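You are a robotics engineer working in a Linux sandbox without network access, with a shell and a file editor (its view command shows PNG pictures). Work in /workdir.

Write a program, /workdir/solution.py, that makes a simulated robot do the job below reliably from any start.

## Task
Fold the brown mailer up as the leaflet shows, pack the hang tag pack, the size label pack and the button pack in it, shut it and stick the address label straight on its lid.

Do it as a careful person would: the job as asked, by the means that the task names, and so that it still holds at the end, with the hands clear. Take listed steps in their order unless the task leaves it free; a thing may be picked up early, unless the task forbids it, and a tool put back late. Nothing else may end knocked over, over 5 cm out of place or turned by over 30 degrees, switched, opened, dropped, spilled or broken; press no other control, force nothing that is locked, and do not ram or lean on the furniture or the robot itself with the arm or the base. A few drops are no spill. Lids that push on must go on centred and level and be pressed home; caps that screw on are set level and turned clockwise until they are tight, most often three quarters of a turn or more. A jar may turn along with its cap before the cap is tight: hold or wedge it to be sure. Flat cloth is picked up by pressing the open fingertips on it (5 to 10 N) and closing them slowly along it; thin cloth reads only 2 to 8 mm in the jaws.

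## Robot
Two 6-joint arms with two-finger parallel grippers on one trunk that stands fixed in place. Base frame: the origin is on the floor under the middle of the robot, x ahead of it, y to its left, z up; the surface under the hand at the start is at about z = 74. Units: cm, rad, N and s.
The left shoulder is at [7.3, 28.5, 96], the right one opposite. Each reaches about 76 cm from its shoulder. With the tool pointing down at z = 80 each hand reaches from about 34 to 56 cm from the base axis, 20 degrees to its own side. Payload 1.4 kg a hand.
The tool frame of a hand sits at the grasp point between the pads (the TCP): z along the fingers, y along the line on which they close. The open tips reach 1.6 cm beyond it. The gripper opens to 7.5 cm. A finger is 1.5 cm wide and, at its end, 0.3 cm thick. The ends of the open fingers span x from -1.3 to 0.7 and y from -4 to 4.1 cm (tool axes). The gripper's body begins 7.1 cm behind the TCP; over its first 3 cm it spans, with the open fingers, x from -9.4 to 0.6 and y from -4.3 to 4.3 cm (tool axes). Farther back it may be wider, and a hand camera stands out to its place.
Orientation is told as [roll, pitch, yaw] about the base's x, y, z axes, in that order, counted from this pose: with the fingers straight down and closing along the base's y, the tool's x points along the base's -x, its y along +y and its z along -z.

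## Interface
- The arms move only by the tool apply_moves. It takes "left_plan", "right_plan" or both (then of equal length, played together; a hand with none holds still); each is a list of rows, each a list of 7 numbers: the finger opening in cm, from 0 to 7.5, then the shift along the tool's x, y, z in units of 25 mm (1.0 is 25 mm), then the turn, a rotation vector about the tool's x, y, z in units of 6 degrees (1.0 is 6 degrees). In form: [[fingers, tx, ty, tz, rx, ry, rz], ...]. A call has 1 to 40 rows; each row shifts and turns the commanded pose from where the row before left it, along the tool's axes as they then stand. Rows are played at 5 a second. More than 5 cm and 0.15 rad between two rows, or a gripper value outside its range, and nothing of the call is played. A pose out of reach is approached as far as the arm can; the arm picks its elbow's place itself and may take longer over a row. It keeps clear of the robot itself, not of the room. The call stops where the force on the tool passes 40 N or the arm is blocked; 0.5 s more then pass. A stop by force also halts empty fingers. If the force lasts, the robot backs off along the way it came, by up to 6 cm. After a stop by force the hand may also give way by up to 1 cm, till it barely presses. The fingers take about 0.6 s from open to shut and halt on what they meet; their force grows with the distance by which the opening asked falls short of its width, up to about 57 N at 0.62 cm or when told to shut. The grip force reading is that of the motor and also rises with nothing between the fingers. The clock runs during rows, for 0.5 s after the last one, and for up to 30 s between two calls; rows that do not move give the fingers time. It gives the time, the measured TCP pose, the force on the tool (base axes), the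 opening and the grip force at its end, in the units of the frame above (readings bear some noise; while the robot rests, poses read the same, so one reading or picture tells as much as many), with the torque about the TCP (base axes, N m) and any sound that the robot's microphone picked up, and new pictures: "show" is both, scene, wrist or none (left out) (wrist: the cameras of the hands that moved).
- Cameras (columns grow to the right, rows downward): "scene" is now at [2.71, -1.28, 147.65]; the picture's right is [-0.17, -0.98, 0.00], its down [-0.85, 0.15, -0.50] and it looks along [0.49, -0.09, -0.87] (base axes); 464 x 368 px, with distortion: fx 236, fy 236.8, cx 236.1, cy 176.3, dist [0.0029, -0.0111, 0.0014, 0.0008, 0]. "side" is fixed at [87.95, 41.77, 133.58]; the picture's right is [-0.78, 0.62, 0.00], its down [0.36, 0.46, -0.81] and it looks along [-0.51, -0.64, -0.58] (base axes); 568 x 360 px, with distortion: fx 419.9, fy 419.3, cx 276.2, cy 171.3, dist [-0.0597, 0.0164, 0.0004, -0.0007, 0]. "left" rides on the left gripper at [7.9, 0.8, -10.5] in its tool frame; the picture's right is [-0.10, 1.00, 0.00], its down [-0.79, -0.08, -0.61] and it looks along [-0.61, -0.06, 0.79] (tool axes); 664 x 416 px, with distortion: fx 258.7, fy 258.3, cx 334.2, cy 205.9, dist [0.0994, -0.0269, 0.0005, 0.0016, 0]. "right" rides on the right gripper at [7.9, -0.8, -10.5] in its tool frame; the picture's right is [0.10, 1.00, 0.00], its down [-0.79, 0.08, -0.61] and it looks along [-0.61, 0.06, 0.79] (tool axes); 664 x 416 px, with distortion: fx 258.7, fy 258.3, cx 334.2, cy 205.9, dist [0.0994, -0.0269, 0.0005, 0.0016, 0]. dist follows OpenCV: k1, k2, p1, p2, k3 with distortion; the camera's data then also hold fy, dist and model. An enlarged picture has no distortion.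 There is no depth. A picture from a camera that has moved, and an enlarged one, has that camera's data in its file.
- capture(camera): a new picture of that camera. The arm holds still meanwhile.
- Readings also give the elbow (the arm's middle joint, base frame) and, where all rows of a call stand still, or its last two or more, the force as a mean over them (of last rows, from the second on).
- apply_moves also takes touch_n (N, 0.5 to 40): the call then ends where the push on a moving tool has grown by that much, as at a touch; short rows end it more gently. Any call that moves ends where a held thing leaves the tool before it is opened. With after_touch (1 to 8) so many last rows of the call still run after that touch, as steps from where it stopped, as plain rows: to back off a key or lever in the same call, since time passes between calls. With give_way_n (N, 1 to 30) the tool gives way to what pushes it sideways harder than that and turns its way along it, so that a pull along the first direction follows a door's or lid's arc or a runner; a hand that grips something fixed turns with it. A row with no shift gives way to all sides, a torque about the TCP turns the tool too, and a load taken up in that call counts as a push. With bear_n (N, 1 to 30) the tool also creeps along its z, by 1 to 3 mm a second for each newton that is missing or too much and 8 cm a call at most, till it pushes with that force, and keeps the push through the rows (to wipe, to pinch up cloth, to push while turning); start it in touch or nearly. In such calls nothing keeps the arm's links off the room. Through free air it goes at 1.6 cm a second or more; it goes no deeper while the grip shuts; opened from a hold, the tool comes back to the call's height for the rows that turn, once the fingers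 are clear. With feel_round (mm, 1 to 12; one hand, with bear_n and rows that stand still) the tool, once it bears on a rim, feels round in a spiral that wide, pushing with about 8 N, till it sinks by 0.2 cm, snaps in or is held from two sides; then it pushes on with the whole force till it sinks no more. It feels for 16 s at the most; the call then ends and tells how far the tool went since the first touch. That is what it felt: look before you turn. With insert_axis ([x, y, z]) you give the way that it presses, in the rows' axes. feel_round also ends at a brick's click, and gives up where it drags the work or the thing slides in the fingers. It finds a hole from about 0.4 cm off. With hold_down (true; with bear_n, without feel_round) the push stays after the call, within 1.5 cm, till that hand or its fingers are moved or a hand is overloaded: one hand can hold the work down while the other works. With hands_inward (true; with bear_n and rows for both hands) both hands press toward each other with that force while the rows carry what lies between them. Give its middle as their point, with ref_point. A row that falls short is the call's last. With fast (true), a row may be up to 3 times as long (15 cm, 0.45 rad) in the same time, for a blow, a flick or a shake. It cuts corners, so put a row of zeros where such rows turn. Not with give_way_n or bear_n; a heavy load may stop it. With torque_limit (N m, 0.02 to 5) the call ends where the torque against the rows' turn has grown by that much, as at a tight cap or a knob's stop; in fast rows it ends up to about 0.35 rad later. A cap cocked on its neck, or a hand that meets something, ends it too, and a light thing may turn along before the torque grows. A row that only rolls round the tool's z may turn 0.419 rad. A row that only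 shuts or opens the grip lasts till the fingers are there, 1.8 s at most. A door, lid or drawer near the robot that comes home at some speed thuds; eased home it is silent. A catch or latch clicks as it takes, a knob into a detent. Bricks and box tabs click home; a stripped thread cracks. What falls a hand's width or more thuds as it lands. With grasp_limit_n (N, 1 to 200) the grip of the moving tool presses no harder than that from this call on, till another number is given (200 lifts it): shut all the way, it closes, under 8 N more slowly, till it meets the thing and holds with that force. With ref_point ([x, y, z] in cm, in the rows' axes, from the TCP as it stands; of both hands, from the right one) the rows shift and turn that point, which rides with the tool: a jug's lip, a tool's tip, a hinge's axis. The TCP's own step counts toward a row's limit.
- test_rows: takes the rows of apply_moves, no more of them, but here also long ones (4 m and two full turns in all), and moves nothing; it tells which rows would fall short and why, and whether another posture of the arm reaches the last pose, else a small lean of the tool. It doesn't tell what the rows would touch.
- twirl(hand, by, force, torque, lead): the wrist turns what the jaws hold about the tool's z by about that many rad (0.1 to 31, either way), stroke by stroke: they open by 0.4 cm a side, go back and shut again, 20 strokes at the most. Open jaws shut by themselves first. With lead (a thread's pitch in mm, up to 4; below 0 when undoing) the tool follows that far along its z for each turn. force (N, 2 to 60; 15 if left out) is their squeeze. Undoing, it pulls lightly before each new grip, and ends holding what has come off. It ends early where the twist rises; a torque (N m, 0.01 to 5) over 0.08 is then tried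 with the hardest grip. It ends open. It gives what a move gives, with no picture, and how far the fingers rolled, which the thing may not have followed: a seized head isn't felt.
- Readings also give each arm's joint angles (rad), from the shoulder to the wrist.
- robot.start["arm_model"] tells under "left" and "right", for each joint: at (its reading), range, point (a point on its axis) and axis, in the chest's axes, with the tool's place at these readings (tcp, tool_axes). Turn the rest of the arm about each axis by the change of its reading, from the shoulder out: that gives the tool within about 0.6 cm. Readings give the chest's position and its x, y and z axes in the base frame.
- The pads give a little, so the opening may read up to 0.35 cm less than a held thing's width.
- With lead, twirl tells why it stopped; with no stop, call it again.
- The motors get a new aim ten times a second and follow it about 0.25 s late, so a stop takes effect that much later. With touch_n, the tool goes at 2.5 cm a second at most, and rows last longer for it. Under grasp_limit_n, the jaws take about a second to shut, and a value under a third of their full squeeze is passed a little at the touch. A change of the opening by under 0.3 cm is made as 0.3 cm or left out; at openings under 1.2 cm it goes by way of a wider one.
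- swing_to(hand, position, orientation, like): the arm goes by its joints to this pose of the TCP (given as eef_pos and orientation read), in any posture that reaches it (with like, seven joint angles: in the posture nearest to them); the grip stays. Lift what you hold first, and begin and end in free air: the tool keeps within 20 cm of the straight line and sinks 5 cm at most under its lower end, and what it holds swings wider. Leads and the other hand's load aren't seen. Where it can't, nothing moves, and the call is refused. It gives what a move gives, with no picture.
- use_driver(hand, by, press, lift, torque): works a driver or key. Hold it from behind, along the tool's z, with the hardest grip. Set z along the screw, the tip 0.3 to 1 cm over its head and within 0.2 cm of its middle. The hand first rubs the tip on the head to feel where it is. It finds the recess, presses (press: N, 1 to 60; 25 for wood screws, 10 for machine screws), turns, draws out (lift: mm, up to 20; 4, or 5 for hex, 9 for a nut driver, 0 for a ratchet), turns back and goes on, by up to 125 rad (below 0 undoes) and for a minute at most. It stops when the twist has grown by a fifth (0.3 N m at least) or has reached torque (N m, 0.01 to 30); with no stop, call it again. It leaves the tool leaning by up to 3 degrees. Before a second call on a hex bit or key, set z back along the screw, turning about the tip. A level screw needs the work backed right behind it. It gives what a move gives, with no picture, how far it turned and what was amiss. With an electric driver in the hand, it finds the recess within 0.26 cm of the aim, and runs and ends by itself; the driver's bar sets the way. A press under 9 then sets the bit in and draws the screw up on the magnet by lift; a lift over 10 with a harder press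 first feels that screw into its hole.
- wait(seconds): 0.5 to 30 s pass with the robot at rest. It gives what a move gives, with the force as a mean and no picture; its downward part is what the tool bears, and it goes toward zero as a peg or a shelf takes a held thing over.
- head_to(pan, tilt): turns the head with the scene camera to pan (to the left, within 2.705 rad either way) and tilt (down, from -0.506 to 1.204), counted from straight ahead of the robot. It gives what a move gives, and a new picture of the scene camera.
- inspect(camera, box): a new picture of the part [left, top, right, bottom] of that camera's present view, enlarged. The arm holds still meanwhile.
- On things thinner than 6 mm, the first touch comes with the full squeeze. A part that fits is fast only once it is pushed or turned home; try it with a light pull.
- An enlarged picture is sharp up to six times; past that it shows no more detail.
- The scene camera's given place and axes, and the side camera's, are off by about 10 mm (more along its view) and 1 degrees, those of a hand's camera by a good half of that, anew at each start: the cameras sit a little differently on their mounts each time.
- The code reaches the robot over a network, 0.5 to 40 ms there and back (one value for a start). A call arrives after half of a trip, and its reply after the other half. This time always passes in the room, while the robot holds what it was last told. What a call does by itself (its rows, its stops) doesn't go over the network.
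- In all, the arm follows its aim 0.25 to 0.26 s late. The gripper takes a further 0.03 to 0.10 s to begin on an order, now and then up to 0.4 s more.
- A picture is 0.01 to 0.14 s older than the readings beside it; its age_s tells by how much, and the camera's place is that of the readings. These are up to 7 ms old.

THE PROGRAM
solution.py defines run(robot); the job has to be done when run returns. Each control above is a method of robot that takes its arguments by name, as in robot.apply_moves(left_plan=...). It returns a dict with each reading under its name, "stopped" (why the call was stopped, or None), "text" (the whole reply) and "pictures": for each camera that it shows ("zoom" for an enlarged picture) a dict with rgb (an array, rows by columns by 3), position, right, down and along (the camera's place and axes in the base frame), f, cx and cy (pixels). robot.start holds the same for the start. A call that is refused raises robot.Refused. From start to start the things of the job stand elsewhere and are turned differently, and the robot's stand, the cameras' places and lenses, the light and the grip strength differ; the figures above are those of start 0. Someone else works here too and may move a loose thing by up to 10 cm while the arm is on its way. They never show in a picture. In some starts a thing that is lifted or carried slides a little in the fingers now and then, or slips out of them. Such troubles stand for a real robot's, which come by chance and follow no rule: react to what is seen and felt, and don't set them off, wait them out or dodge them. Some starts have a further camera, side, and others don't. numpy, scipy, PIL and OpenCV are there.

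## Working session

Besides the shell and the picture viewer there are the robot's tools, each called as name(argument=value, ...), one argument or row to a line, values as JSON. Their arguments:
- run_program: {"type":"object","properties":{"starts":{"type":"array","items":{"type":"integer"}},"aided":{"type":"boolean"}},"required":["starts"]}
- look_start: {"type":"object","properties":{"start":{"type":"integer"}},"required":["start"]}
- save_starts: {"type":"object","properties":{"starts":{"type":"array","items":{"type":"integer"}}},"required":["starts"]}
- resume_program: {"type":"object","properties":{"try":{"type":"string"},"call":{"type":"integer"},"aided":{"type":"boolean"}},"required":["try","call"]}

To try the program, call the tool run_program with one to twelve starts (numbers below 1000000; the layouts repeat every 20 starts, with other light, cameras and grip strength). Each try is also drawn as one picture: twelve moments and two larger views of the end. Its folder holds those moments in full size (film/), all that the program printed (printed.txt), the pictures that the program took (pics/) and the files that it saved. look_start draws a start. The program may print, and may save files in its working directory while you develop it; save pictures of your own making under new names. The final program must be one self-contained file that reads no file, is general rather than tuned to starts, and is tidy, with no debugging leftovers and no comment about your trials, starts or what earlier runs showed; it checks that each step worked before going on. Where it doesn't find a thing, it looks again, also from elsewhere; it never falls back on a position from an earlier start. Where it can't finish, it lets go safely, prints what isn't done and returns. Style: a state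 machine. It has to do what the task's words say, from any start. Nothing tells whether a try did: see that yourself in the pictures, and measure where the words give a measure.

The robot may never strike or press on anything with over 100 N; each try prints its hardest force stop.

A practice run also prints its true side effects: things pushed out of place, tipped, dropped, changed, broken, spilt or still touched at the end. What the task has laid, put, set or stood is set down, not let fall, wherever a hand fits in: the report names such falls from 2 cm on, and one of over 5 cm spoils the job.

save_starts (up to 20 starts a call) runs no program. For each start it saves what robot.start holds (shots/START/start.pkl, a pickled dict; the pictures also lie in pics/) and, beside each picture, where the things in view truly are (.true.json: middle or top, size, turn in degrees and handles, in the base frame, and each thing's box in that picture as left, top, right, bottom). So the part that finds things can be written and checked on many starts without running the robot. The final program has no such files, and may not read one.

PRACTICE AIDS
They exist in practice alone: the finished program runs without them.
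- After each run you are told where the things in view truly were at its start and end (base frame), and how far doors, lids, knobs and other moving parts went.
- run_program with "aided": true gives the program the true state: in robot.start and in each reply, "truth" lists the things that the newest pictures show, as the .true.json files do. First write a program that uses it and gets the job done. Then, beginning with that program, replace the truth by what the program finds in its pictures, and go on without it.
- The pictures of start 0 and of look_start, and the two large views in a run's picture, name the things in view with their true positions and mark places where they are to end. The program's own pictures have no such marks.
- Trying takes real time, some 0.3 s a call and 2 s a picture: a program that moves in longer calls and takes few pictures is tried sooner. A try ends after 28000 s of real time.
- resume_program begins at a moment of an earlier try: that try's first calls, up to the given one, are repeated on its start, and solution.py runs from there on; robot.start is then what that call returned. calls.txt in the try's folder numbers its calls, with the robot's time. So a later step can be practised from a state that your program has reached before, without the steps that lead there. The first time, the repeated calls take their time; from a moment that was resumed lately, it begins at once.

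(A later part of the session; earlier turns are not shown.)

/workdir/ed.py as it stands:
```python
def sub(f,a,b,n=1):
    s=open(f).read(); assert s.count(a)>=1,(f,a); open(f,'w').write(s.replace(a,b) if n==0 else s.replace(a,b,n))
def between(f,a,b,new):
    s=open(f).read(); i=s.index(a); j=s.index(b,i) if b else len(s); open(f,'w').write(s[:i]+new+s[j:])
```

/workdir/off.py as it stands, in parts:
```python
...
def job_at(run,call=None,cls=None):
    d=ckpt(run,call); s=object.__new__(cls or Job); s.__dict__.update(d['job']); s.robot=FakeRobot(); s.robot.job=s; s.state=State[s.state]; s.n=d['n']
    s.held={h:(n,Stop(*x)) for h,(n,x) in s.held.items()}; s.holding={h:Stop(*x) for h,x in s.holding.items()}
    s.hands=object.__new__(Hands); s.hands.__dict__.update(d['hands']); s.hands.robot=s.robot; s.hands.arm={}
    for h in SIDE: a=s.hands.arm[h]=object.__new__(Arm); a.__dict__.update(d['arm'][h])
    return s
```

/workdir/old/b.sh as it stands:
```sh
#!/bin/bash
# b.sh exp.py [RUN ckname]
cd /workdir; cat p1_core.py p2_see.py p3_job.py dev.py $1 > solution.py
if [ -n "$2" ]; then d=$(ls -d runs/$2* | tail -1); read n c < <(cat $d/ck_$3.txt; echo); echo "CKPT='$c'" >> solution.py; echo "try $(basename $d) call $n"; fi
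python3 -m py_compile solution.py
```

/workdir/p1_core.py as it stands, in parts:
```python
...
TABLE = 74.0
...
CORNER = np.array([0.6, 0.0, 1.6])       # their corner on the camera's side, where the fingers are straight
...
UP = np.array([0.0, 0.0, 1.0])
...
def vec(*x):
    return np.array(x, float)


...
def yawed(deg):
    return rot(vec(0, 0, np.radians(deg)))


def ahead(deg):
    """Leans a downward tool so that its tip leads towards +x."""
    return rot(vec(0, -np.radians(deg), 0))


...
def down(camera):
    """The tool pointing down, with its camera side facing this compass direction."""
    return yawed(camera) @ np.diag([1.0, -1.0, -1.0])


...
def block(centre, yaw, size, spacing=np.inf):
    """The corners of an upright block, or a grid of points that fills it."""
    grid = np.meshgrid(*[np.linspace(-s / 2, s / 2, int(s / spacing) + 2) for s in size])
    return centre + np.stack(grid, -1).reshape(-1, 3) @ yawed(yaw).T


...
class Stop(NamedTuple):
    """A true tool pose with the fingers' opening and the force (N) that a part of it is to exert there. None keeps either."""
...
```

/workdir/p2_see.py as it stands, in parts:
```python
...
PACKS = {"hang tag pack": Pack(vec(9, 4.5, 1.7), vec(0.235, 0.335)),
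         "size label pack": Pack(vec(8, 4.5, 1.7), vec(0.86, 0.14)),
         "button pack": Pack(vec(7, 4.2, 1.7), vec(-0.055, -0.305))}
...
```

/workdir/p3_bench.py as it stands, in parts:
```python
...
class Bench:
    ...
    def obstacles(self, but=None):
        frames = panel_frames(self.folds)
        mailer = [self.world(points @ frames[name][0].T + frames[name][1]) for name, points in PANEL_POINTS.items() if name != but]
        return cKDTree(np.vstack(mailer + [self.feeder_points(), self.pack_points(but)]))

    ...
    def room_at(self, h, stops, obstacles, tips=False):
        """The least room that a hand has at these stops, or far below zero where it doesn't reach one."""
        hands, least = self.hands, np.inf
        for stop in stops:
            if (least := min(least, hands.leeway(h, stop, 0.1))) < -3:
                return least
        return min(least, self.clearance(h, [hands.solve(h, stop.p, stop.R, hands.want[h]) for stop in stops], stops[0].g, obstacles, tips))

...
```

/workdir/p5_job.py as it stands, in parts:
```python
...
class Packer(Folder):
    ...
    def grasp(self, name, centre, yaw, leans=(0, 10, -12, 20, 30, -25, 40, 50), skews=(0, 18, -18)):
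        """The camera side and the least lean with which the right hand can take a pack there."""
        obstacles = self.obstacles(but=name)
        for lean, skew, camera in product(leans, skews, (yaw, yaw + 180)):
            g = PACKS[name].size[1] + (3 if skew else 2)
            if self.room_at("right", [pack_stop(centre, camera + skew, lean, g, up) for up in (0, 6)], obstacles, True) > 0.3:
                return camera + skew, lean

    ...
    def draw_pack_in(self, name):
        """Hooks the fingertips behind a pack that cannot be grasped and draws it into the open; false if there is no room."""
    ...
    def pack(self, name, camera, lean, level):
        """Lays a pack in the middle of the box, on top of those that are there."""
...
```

resume_program(
  try="121_start134",
  call=265,
  aided=true,
)

```text
start 134: the program ran to its end; ended at 732 s after 232 calls; force stops 0; side effects: none; picture: runs/127_start134/film.png
truly, at the start (base frame, cm): brown mailer middle [41.5, -3.3, 74.1], turned -79.0 degrees; hang tag pack middle [57.6, -28.7, 74.8], turned -165.0 degrees; brown mailer inside top [41.9, -3.2, 74.3], turned -79.0 degrees; size label pack middle [74.4, -24.7, 74.8], turned 171.0 degrees; button pack middle [37.8, -33.5, 74.8], turned 111.0 degrees; address label middle [54.2, 25.5, 81.5], turned -53.0 degrees; brown mailer left front ear middle [30.9, 5.8, 74.1], turned to -0.0 degrees (shut 90.0, open 0.0); brown mailer left outer wall middle [39.2, 8.4, 74.1], turned to -0.0 degrees (shut 90.0, open 0.0); brown mailer left wall top middle [38.5, 11.9, 74.1], turned to 0.0 degrees (shut 90.0, open 0.0); brown mailer left inner wall middle [37.8, 15.2, 74.1], turned to 0.0 degrees (shut 90.0, open 0.0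); brown mailer front wall middle [33.0, -5.0, 74.1], turned to 0.0 degrees (shut 90.0, open 0.0); brown mailer left back ear middle [47.9, 9.2, 74.1], turned to 0.0 degrees (shut 90.0, open 0.0); brown mailer right front ear middle [35.2, -15.8, 74.1], turned to -0.0 degrees (shut 90.0, open 0.0); brown mailer right inner wall middle [45.3, -21.9, 74.1], turned to 0.0 degrees (shut 90.0, open 0.0); brown mailer back wall middle [50.2, -1.6, 74.1], turned to -0.0 degrees (shut 90.0, open 0.0); brown mailer right wall top middle [44.6, -18.5, 74.1], turned to 0.0 degrees (shut 90.0, open 0.0)
truly, at the end (base frame, cm): brown mailer middle [38.3, -4.7, 74.2], turned -87.0 degrees; hang tag pack middle [57.6, -28.7, 74.8], turned -165.0 degrees; brown mailer inside top [38.7, -4.7, 74.3], turned -87.0 degrees; size label pack middle [74.4, -24.7, 74.8], turned 171.0 degrees; button pack middle [43.1, -33.5, 74.8], turned 111.0 degrees; address label middle [54.2, 25.5, 81.5], turned -53.0 degrees; brown mailer right front ear middle [32.4, -16.0, 77.1], turned to -5.8 degrees (shut 90.0, open 0.0); brown mailer left front ear middle [31.3, 5.9, 77.1], turned to -5.8 degrees (shut 90.0, open 0.0); brown mailer left inner wall middle [37.4, 13.7, 75.8], turned to 32.5 degrees (shut 90.0, open 0.0); brown mailer right inner wall middle [39.2, -23.1, 76.0], turned to 34.9 degrees (shut 90.0, open 0.0); brown mailer left wall top middle [37.6, 10.7, 74.2], turned to 0.5 degrees (shut 90.0, open 0.0); brown mailer right wall top middle [39.0, -20.2, 74.2], turned to 0.5 degrees (shut 90.0, open 0.0); brown mailer left outer wall middle [37.7, 7.3, 74.2], turned to 0.0 degrees (shut 90.0, open 0.0); brown mailer right outer wall middle [38.9, -16.7, 74.2], turned to 0.1 degrees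 (shut 90.0, open 0.0); brown mailer front wall middle [32.1, -5.0, 77.2], turned to 79.4 degrees (shut 90.0, open 0.0); brown mailer left back ear middle [46.5, 4.5, 76.6], turned to 82.6 degrees (shut 90.0, open 0.0)
truly, parts that move: brown mailer left front ear turns from 90 (shut) to 0 (open) degrees: -0 at the start, -20.1 to 0.3 on the way, -5.8 at the end; brown mailer left outer wall turns from 90 (shut) to 0 (open) degrees: -0 at the start, -0 to 0.4 on the way, 0 at the end; brown mailer left wall top turns from 90 (shut) to 0 (open) degrees: 0 at the start, -0.1 to 0.5 on the way, 0.5 at the end; brown mailer left inner wall turns from 90 (shut) to 0 (open) degrees: 0 at the start, 0 to 34 on the way, 32.5 at the end; brown mailer front wall turns from 90 (shut) to 0 (open) degrees: 0 at the start, 0 to 144 on the way, 79.4 at the end; brown mailer left back ear turns from 90 (shut) to 0 (open) degrees: 0 at the start, 0 to 162.5 on the way, 82.6 at the end; brown mailer right front ear turns from 90 (shut) to 0 (open) degrees: -0 at the start, -20.1 to -0 on the way, -5.8 at the end; brown mailer right inner wall turns from 90 (shut) to 0 (open) degrees: 0 at the start, 0 to 35.9 on the way, 34.9 at the end
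```

```bash
cd /workdir; cut -c1-200 runs/127_start134/log.txt
```

```text
RESUME 265 374.7 374.7
0 0 4 hand [ 3.7  -0.16  0.  ] F [ 0.67  0.11 -2.08] pack [ 3.5  -0.21  0.  ] 0.0
35 3 4 hand [-2.63  0.13 -0.  ] F [-5.21  0.02  0.38] pack [-2.6   0.21  0.  ] 0.0
55 3 5 hand [-5.25  0.44 -1.57] F [ 2.16 -0.34 -6.59] pack [0. 0. 0.] 0.0
20 3 10 hand [ 4.35 -0.07  0.05] F [ 1.42 -0.07 -4.42] pack [ 4.4  -0.02  0.  ] 0.0
  LOOK 296 t=414 [36.  -4.8] 1  | pred  | front=-2 li=34 ri=36 | share 0.96
- 296 fold_back_ear right
  LOOK 309 t=435 [36.  -4.9] 1  | pred rbe=11 | li=34 rbe=19 ri=36 | share 0.95
- 309 fold_back_ear right
  LOOK 322 t=455 [36.  -4.8] 1  | pred rbe=32 | front=-2 li=34 rbe=39 ri=36 | share 0.96
- 322 fold_back_ear right
  LOOK 334 t=476 [35.9 -4.9] 0  | pred rbe=86 | front=-2 li=34 rbe=71 ri=36 | share 0.96
- 334 fold_back_ear right
  LOOK 346 t=496 [35.9 -5. ] 1  | pred rbe=91 | front=-2 li=34 rbe=82 ri=36 | share 0.97
- 346 fold_back_ear left
  LOOK 359 t=518 [35.4 -6.2] -0  | pred lbe=20 | front=-3 lbe=32 li=33 rbe=81 ri=36 | share 0.96
- 359 fold_back_ear right
  LOOK 371 t=538 [35.4 -6.4] -0  | pred rbe=91 | front=-3 lbe=32 li=33 rbe=86 ri=36 rw=2 | share 0.96
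- 371 fold_back_ear left
  LOOK 384 t=562 [35.4 -6.2] -0  | pred lbe=85 | front=-3 lbe=71 li=33 rbe=86 ri=36 | share 0.96
- 384 fold_back_ear left
  LOOK 396 t=582 [35.5 -6.3] -0  | pred lbe=91 | front=-3 lbe=83 li=33 rbe=86 ri=35 rw=2 | share 0.96
- 396 slide_blank
  LOOK 412 t=604 [37.3 -4. ] -5  | pred  | front=-3 lbe=83 li=33 rbe=86 ri=35 | share 0.95
- 412 slide_blank
  LOOK 428 t=626 [37.8 -4.9] 0  | pred  | front=-2 lbe=83 li=33 rbe=86 ri=35 | share 0.95
- 428 raise_front
  LOOK 441 t=645 [38.3 -4.9] 1  | pred front=10 | front=17 lbe=83 li=33 rbe=86 ri=35 | share 0.96
- 441 raise_front
  LOOK 454 t=665 [38.6 -4.9] 1  | pred front=27 | front=31 lbe=83 li=33 rbe=86 ri=35 | share 0.96
- 454 raise_front
  LOOK 467 t=685 [38.7 -5. ] 1  | pred front=36 | front=43 lbe=83 li=32 rbe=86 ri=35 | share 0.96
- 467 raise_front
  LOOK 479 t=705 [38.7 -5. ] 1  | pred front=78 | front=65 lbe=83 li=32 rbe=86 ri=35 | share 0.90
- 479 set_front
  LOOK 497 t=732 [38.8 -5.1] 2  | pred front=84 | front=79 lid=-2 lfe=-6 lbe=83 li=32 rfe=-6 rbe=86 ri=35 | share 0.96
```

```bash
cd /workdir
python3 - <<'E'
from ed import *
between('p5_job.py', "    def draw_pack_in(self, name):", "    def pack(self, name, camera", '''    def draw_pack_in(self, name):
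        """Draws a pack that cannot be grasped into the open, the fingertips pressed on it or hooked behind it; false if there is no room."""
        (centre, yaw), obstacles, options = self.packs[name], self.obstacles(but=name), []
        off, size = centre - vec(42, -26, 0), PACKS[name].size
        for turn, lean, camera in product((0, 30, -30, 70, -70), (20, 35, 0, 45, 60), (180, 270, 90, 0)):
            axes = yawed(np.degrees(np.arctan2(off[1], off[0])) + turn)
            R, g, out = axes @ ahead(lean) @ down(camera), 0 if camera % 180 else 3, axes[:, 0]
            if lean <= 35:
                way = [(0, up, 0) for up in (6, 2.6, 2.1, 1.7)] + [(back, 1.7, 4) for back in (0, 0, 3, 6)] + [(6, 1.7, 0), (6, 6, 0)]
            else:
                behind = ((block(centre, yaw, size) - centre) @ out).max() + 1.5 + lean / 50
                way = [(back - behind, up, 0) for back, up in ((1, 6), (0, 2.5), (0, 1), (5, 1), (9.5, 1), (8.5, 1.3), (9.5, 6))]
            stops = [Stop(vec(*centre[:2], TABLE + up) - back * out - R @ CORNER, R, g, -n * (UP + 0.4 * (back > 0) * out), CORNER) for back, up, n in way]
            swept = np.vstack([block(centre - back * out, yaw, size, 1.5) for back in (3, 7)])
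            room = min(self.room_at("right", stops[::2], obstacles), obstacles.query(swept)[0].min(), swept[:, 1].min() - self.wall)
            options.append((min(room, 1) - abs(turn) / 100 - 0.2 * (g == 0) - 0.3 * (lean > 35), stops))
        room, stops = max(options, key=lambda option: option[0])
        if room > -1:
            self.travel("right", stops[0])
            self.move("right", stops[1:], step=1.2)
        return room > -1

''')
E
cat > t23.py <<'E'
from off import *
class J(Job):
    def travel(s,h,stop,load=0):
        f=sys._getframe(1).f_locals; print('  room %.1f'%f['room'],'tool z',stop.R[:,2].round(2),'x',stop.R[:,0].round(2),'n',len(f['stops']),'move',(f['stops'][-1].p-stop.p).round(1))
    def move(s,*a,**k): pass
s=job_at('121_start135',605,J); n='hang tag pack'; print(s.packs[n],s.wall,s.table_front)
for c,y in ((s.packs[n][0],0),((40,-43.3,74.8),0),((24,-43,74.8),10),((55,-43.3,74.8),0),((64,-43,74.8),0),((21,-30,74.8),90),((21,-20,74.8),90),((66,-30,74.8),90),((72,-25,74.8),80),((40,-16,74.8),0),((30,-8,74.8),90),((50,-14,74.8),0)):
    s.packs[n]=vec(*c),y; t=time.time(); print(c,y,'grasp',s.grasp(n,*s.packs[n])); print('  ',s.draw_pack_in(n),'%.1fs'%(time.time()-t))
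E
python3 t23.py
```

```text
(array([ 27.96, -42.89,  74.85]), np.float64(0.4080566675081168)) -46.0 18.0
[ 27.96 -42.89  74.85] 0 grasp None
  room 0.8 tool z [-0.37 -0.44 -0.82] x [-0.52 -0.63  0.57] n 10 move [3.8 4.6 0. ]
   True 3.0s
(40, -43.3, 74.8) 0 grasp None
  room 0.8 tool z [-0.07 -0.57 -0.82] x [-0.99  0.11 -0.  ] n 10 move [0.7 6.  0. ]
   True 3.3s
(24, -43, 74.8) 10 grasp None
  room 0.6 tool z [-0.42 -0.39 -0.82] x [-0.6  -0.56  0.57] n 10 move [4.4 4.1 0. ]
   True 2.7s
(55, -43.3, 74.8) 0 grasp None
  room -0.1 tool z [ 0.34 -0.46 -0.82] x [-0.8 -0.6 -0. ] n 10 move [-3.6  4.8  0. ]
   True 3.6s
(64, -43, 74.8) 0 grasp None
   False 4.0s
(21, -30, 74.8) 90 grasp (252, -25)
  room 1.0 tool z [-0.56 -0.11 -0.82] x [-0.8  -0.15  0.57] n 10 move [5.9 1.1 0. ]
   True 2.2s
(21, -20, 74.8) 90 grasp (108, -25)
  room 1.0 tool z [-0.55  0.16 -0.82] x [-0.79  0.23  0.57] n 10 move [ 5.8 -1.6  0. ]
   True 2.5s
(66, -30, 74.8) 90 grasp None
  room 0.4 tool z [ 0.57 -0.09 -0.82] x [-0.81  0.13 -0.57] n 10 move [-5.9  1.   0. ]
   True 4.4s
(72, -25, 74.8) 80 grasp None
  room 0.2 tool z [ 0.74  0.46 -0.5 ] x [ 0.53 -0.85 -0.  ] n 7 move [-7.2 -4.5  0. ]
   True 4.5s
(40, -16, 74.8) 0 grasp None
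  room 0.7 tool z [ 0.18  0.54 -0.82] x [0.26 0.78 0.57] n 10 move [-1.9 -5.7  0. ]
   True 3.3s
(30, -8, 74.8) 90 grasp None
  room 0.0 tool z [ 0.  0. -1.] x [ 0.06 -1.    0.  ] n 10 move [ 0.4 -6.   0. ]
   True 3.0s
(50, -14, 74.8) 0 grasp (180, 10)
  room 0.3 tool z [ 0.32  0.48 -0.82] x [-0.83  0.55  0.  ] n 10 move [-3.3 -5.   0. ]
   True 2.4s
```

```bash
cd /workdir && ls && wc -l p*.py && cat b.sh && cat xfull.py && cat aid.py
```

```text
Z.pkl
__pycache__
aid.py
b.sh
bounds.py
chk.py
ck2.py
design.py
dev.py
dry.py
e1.py
e2.py
e3.py
e4.py
e5.py
e6.py
ed.py
gen.py
geom.py
kin.py
lg.py
lg2.py
lib.py
mk.sh
mon.py
off.py
old
outl.pkl
p1_core.py
p2_see.py
p2b_track.py
p3_bench.py
p4_fold.py
p5_job.py
pics
poses.py
runs
s12.py
shots
sil.py
sl.sh
solution.py
start0
t.py
t1.py
t10.py
t11.py
t12.py
t13.py
t14.py
t15.py
t16.py
t17.py
t18.py
t19.py
t2.py
t20.py
t21.py
t22.py
t23.py
t3.py
t4.py
t5.py
t6.py
t7.py
t8.py
t9.py
tab.py
topv.py
v
v0.py
v1.py
x.py
x2.py
x_flat.py
x_gather.py
x_roll.py
xfull.py
xp.py
   378 p1_core.py
   404 p2_see.py
   195 p2b_track.py
   289 p3_bench.py
   458 p4_fold.py
   578 p5_job.py
     1 poses.py
  2303 total
#!/bin/bash
# b.sh exp.py [RUN call]...
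cd /workdir; cat p1_core.py p2_see.py p2b_track.py p3_bench.py p4_fold.py p5_job.py dev.py aid.py $1 > solution.py; shift
echo "CKPT=[]" >> solution.py
while [ -n "$1" ]; do d=$(ls -d runs/$1* | tail -1); read n st c < <(grep "^$2 " $d/ck.txt | tail -1); echo "CKPT+=['$c']" >> solution.py; echo "try $(basename $d) call $n $st"; shift 2; done
python3 -m py_compile solution.py
TESTROWS = 0
def run(robot): checked_run(robot)
BOUNDS={(36.6,-10.0):(24,75,-56),(36.6,4.3):(18,75,-46),(25.5,-2.3):(15,63,-44),(34.1,-11.2):(17,68,-48),(38.0,-3.7):(25.5,77,-44),(33.2,3.2):(19,70,-43),(42.5,4.9):(25,77,-44),(44.1,2.3):(26.5,81,-43),(39.3,2.0):(24,77,-44),(39.2,0.7):(21,74,-42),(38.8,2.1):(29.5,77,-44),(51.0,-2.3):(25,78,-43),(43.3,2.2):(20,74,-45),(26.7,4.0):(15,66,-44),(41.5,-3.3):(29.5,85,-44),(31.3,-1.1):(17,68,-45),(38.9,0.1):(24.5,70,-45),(25.3,1.1):(15,68,-44),(33.7,3.9):(21,71,-45),(34.7,-0.9):(21,71,-45)}
def fmt(folds, keys=None): return ' '.join(f"{short(k)}={v:.0f}" for k, v in folds.items() if (abs(v) > 1.5 if keys is None else k in keys))
def logged(cls, names):
    for n in names:
        def w(s, *a, _f=getattr(cls, n), _n=n, **k):
            log(f'- {s.robot.n} {_n}', *[x for x in a if isinstance(x, (str, int, float))]); return _f(s, *a, **k)
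        setattr(cls, n, w)
def stepped(cls):
    for st in list(State)[:-1]:
        def w(s, _f=getattr(cls, 'do_' + st.name.lower())):
            s.ck(); return _f(s)
        setattr(cls, 'do_' + st.name.lower(), w)
class Logged(Dev): pass
logged(Logged, 'fold_back_ear raise_front crease_inner_wall set_front fold_front_ear crease_outer_wall hold_back_up roll_wall crease_wings flatten_wings crease_tuck shut_lid raise_lid shift_hold slide_blank carry_box take_pack shift_pack draw_pack_in pack take_label stick_label rub_label recover pinch_wall'.split())
stepped(Logged)
def true_state(s):
    T = s.robot.truth; t = T.get('brown mailer')
    folds = {keyof(k): v['now'] for k, v in T.items() if 'now' in v and keyof(k) in PANELS}
    if t: c, y = s.gauged(t['centre'], t['yaw']); return vec(*c[:2], TABLE), y, folds, t['tilt']
    return None, None, folds, None
class Aided(Logged):
    def find_bounds(s):
        s.save('over', [s.overview()], centre=s.centre, yaw=s.yaw); s.set_gauge(); s.robot.inspect(camera='scene', box=[150, 20, 330, 140])
        f, l, w = BOUNDS[min(BOUNDS, key=lambda k: np.linalg.norm(s.gauge[0][:2] - k))]; d = s.gauge[1] - s.gauge[0]
        s.table_front, s.wall, s.leaflet = f, w, np.linspace((l, -25, 0), (l, 25, 0), 40); log('gauge', s.gauge, 'bounds', f, l, w)
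    def calibrate_hand(s, h):
        r = Job.calibrate_hand(s, h); log('cal', h, '%.2f' % r, np.degrees(s.hands.arm[h].errors[:6]).round(1)); return r
    def true_pack(s, n):
        t = s.robot.truth.get(n); return t and s.gauged(t['centre'], t['yaw'] - 90)
    def true_label(s):
        t = s.robot.truth.get('address label'); return t and s.gauged(t['centre'], t['yaw'])
    def find_packs(s, names):
        s.park(); s.robot.truth.clear(); o = s.overview(); first = not getattr(s, 'had_packs', 0); s.had_packs = 1
        if any(n not in s.robot.truth for n in names):
            s.travel('right', Stop(vec(27, -28, TABLE + 24), down(180), 7.5)); s.save('hsearch', [s.hand_view('right')])
        for n in names:
            s.packs.pop(n, None); p = s.true_pack(n); log('   pack', n, p)
            if p:
                s.packs[n] = p
                if first: s.save('pack', [s.close_up(o, block(*p, (14, 14, 2)))], name=n)
    def find_label(s):
        s.park(); o = s.overview(); s.label = s.true_label(); log('   label', s.label)
        s.save('label', [s.close_up(o, block(*s.label, (14, 14, 2))), o])
    def look(s, *changed):
        s.robot.truth.clear(); before = s.centre, s.yaw, dict(s.folds)
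        for h in SIDE: s.travel(h, LOOKOUT[h])
        frames = panel_frames(s.folds)
        points = [s.world(frames[name][0] @ vec(u, v, 0) + frames[name][1]) for name, (*_, outline) in PANELS.items() for u, v in outline]
        views = [s.close_up(s.overview(), points, 10)] + [s.hand_view(h) for h in SIDE]
        c, y, folds, tilt = true_state(s)
        if c is None or any(k not in folds for k in changed if k in PANELS and k != 'base'):
            try: s.robot.capture(camera='side'); c, y, folds, tilt = true_state(s)
            except s.robot.Refused: pass
        s.save('look', views, centre=before[0], yaw=before[1], folds=before[2], changed=changed, packs=dict(s.packs), packed=list(s.packed), label=s.label, state=s.state.name)
        if c is not None: s.centre, s.yaw = c, y
        s.folds.update(folds)
        log(f'  LOOK {s.robot.n} t={s.robot.t:.0f}', c if c is None else c[:2].round(1), '%.0f' % s.yaw, f'TILT {tilt}' if tilt else '', '| pred', fmt(before[2], changed[:4]), '|', fmt(folds), '| hidden', ' '.join(short(k) for k in PANELS if k not in folds and k != 'base'))
def aided_run(robot, cls=None):
    s = (cls or Aided)(robot); G = globals()
    def fit_pack(view, n, c, y): s.save('hpack', [view], name=n, guess=(c, y)); return s.true_pack(n)
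    def fit_label(view, c, y): s.save('hlabel', [view], guess=(c, y)); return s.true_label()
    def fit_hanging_label(view, expected, axes): s.save('hang', [view], expected=expected, axes=axes); log('   hang', expected, s.true_label()); return 0, 0, 0
    G.update(fit_pack=fit_pack, fit_label=fit_label, fit_hanging_label=fit_hanging_label, print=lambda *a: log('PRINT', *a))
    try: s.run()
    except Exception: log(traceback.format_exc())
    t = s.robot.truth.get('address label'); m = s.robot.truth.get('brown mailer')
    if t and m: log('label in box frame', (vec(*t['centre']) - vec(*m['centre'][:2], 74)) @ yawed(m['yaw'] + 90), wrap(t['yaw'] - m['yaw']), t['tilt'])
    log('END', s.state.name, s.robot.n, s.robot.t)
def tr(s, tag, keys, h=None, cams=('side', 'scene'), hs=()):
    """log the truth of some creases, taking as few pictures as needed"""
    s.robot.truth.clear()
    for c in ([h] if h else []) + list(cams):
        try: s.robot.capture(camera=c)
        except s.robot.Refused: continue
        c_, y, folds, tilt = true_state(s)
        if all(k in folds for k in keys): break
    log('  TR', s.robot.n, tag, ' '.join(f"{short(k)}={folds[k]:.1f}" if k in folds else short(k) + '=?' for k in keys), '' if c_ is None else f'box {c_[:2].round(1)} {y:.0f} {tilt}',
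        *[f"| {x[0]} g={s.hands.width(x):.2f} gf={s.hands.last[x + '_grasp_force']:.0f} tip={s.where(x).round(2)} f={(s.hands.force(x) @ yawed(s.yaw)).round(0)} read={(vec(*s.hands.last[x + '_contact_force']) @ yawed(s.yaw)).round(0)}" for x in hs or ([h] if h else [])])
    return folds
Dev.tr = tr
class Checked(Logged):
    def find_bounds(s):
        Job.find_bounds(s); s.set_gauge(); s.robot.inspect(camera='scene', box=[150, 20, 330, 140])
        log('gauge', s.gauge, 'bounds', s.table_front, s.wall, s.leaflet[:, 0].min(), BOUNDS[min(BOUNDS, key=lambda k: np.linalg.norm(s.gauge[0][:2] - k))])
    calibrate_hand = Aided.calibrate_hand; true_pack = Aided.true_pack; true_label = Aided.true_label
    def find_packs(s, names):
        Job.find_packs(s, names); o = []
        for n in names:
            p, t = s.packs.get(n), s.true_pack(n)
            o.append(short(n) + (' MISSING' if p is None else f' {p[0][:2].round(0)} {p[1]:.0f}') + ('' if p is not None and t is not None and np.linalg.norm(p[0] - t[0]) < .6 else f' TRUE {t}'))
        log('   packs', *o)
    def find_label(s):
        Job.find_label(s); log('   label', s.label, s.true_label())
    def look(s, *changed):
        s.robot.truth.clear(); before = s.centre, s.yaw, dict(s.folds); G = globals(); real = G['track_mailer']; got = []
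        def spy(views, guesses, ch): r = real(views, guesses, ch); got.append((views, guesses, r)); return r
        G['track_mailer'] = spy
        try: return Job.look(s, *changed)
        finally:
            G['track_mailer'] = real
            if got:
                s.save('look', got[0][0], centre=before[0], yaw=before[1], folds=before[2], guesses=got[0][1], changed=changed, packs=dict(s.packs), packed=list(s.packed), label=s.label, state=s.state.name)
                c, y, folds, tilt = true_state(s); bad = [f'{short(k)}={s.folds[k]:.0f}/{v:.0f}' for k, v in folds.items() if abs(s.folds[k] - v) > 6]
                if c is not None and (np.linalg.norm(c - s.centre) > .45 or abs(wrap(y - s.yaw)) > 1.5): bad.append(f'{c[:2].round(1)} {y:.0f}')
                log(f'  LOOK {s.robot.n} t={s.robot.t:.0f}', s.centre[:2].round(1), '%.0f' % s.yaw, f'TILT {tilt}' if tilt else '', '| pred', fmt(before[2], changed[:4]), '|', fmt({**s.folds, **folds}), '| share', *['%.2f' % g[2][1] for g in got], *(['WRONG'] + bad if bad else []))
TRACE = dict(shut_lid=['lid', 'tuck'], steer=['lid', 'tuck']); FELT = []
def traced_move(s, h, stops, **how):
    r = Job.move(s, h, stops, **how); who = sys._getframe(1).f_code.co_name
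    if who == 'press': FELT.append(f"{-stops[0].push[2]:.0f}/{np.linalg.norm(s.hands.last[h + '_contact_force']):.0f}")
    if who in TRACE: s.tr(who, TRACE[who], cams=('side', 'scene', 'right'), hs=(h,))
    return r
def seat(s, h):
    n = s.robot.n; FELT.clear(); r = None
    try: r = Job.seat_tabs(s, h); return r
    finally: log('   seat', h, r, 'calls', s.robot.n - n, *FELT)
Checked.move = traced_move; Checked.seat_tabs = seat
def checked_run(robot, cls=None):
    s = (cls or Checked)(robot); G = globals(); real = dict(G)
    def fit_hanging_label(view, expected, axes):
        s.save('hang', [view], expected=expected, axes=axes); r = real['fit_hanging_label'](view, expected, axes); t = s.true_label(); log('   hang', r, 'true', t and ((t[0] - expected) @ axes, wrap(t[1] - s.yaw))); return r
    G.update(fit_hanging_label=fit_hanging_label, print=lambda *a: log('PRINT', *a))
    try: s.run()
    except Exception: log(traceback.format_exc())
    t = s.robot.truth.get('address label'); m = s.robot.truth.get('brown mailer')
    if t and m: log('label in box frame', (vec(*t['centre']) - vec(*m['centre'][:2], 74)) @ yawed(m['yaw'] + 90), wrap(t['yaw'] - m['yaw']), t['tilt'])
    log('END', s.state.name, s.robot.n, s.robot.t)
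```

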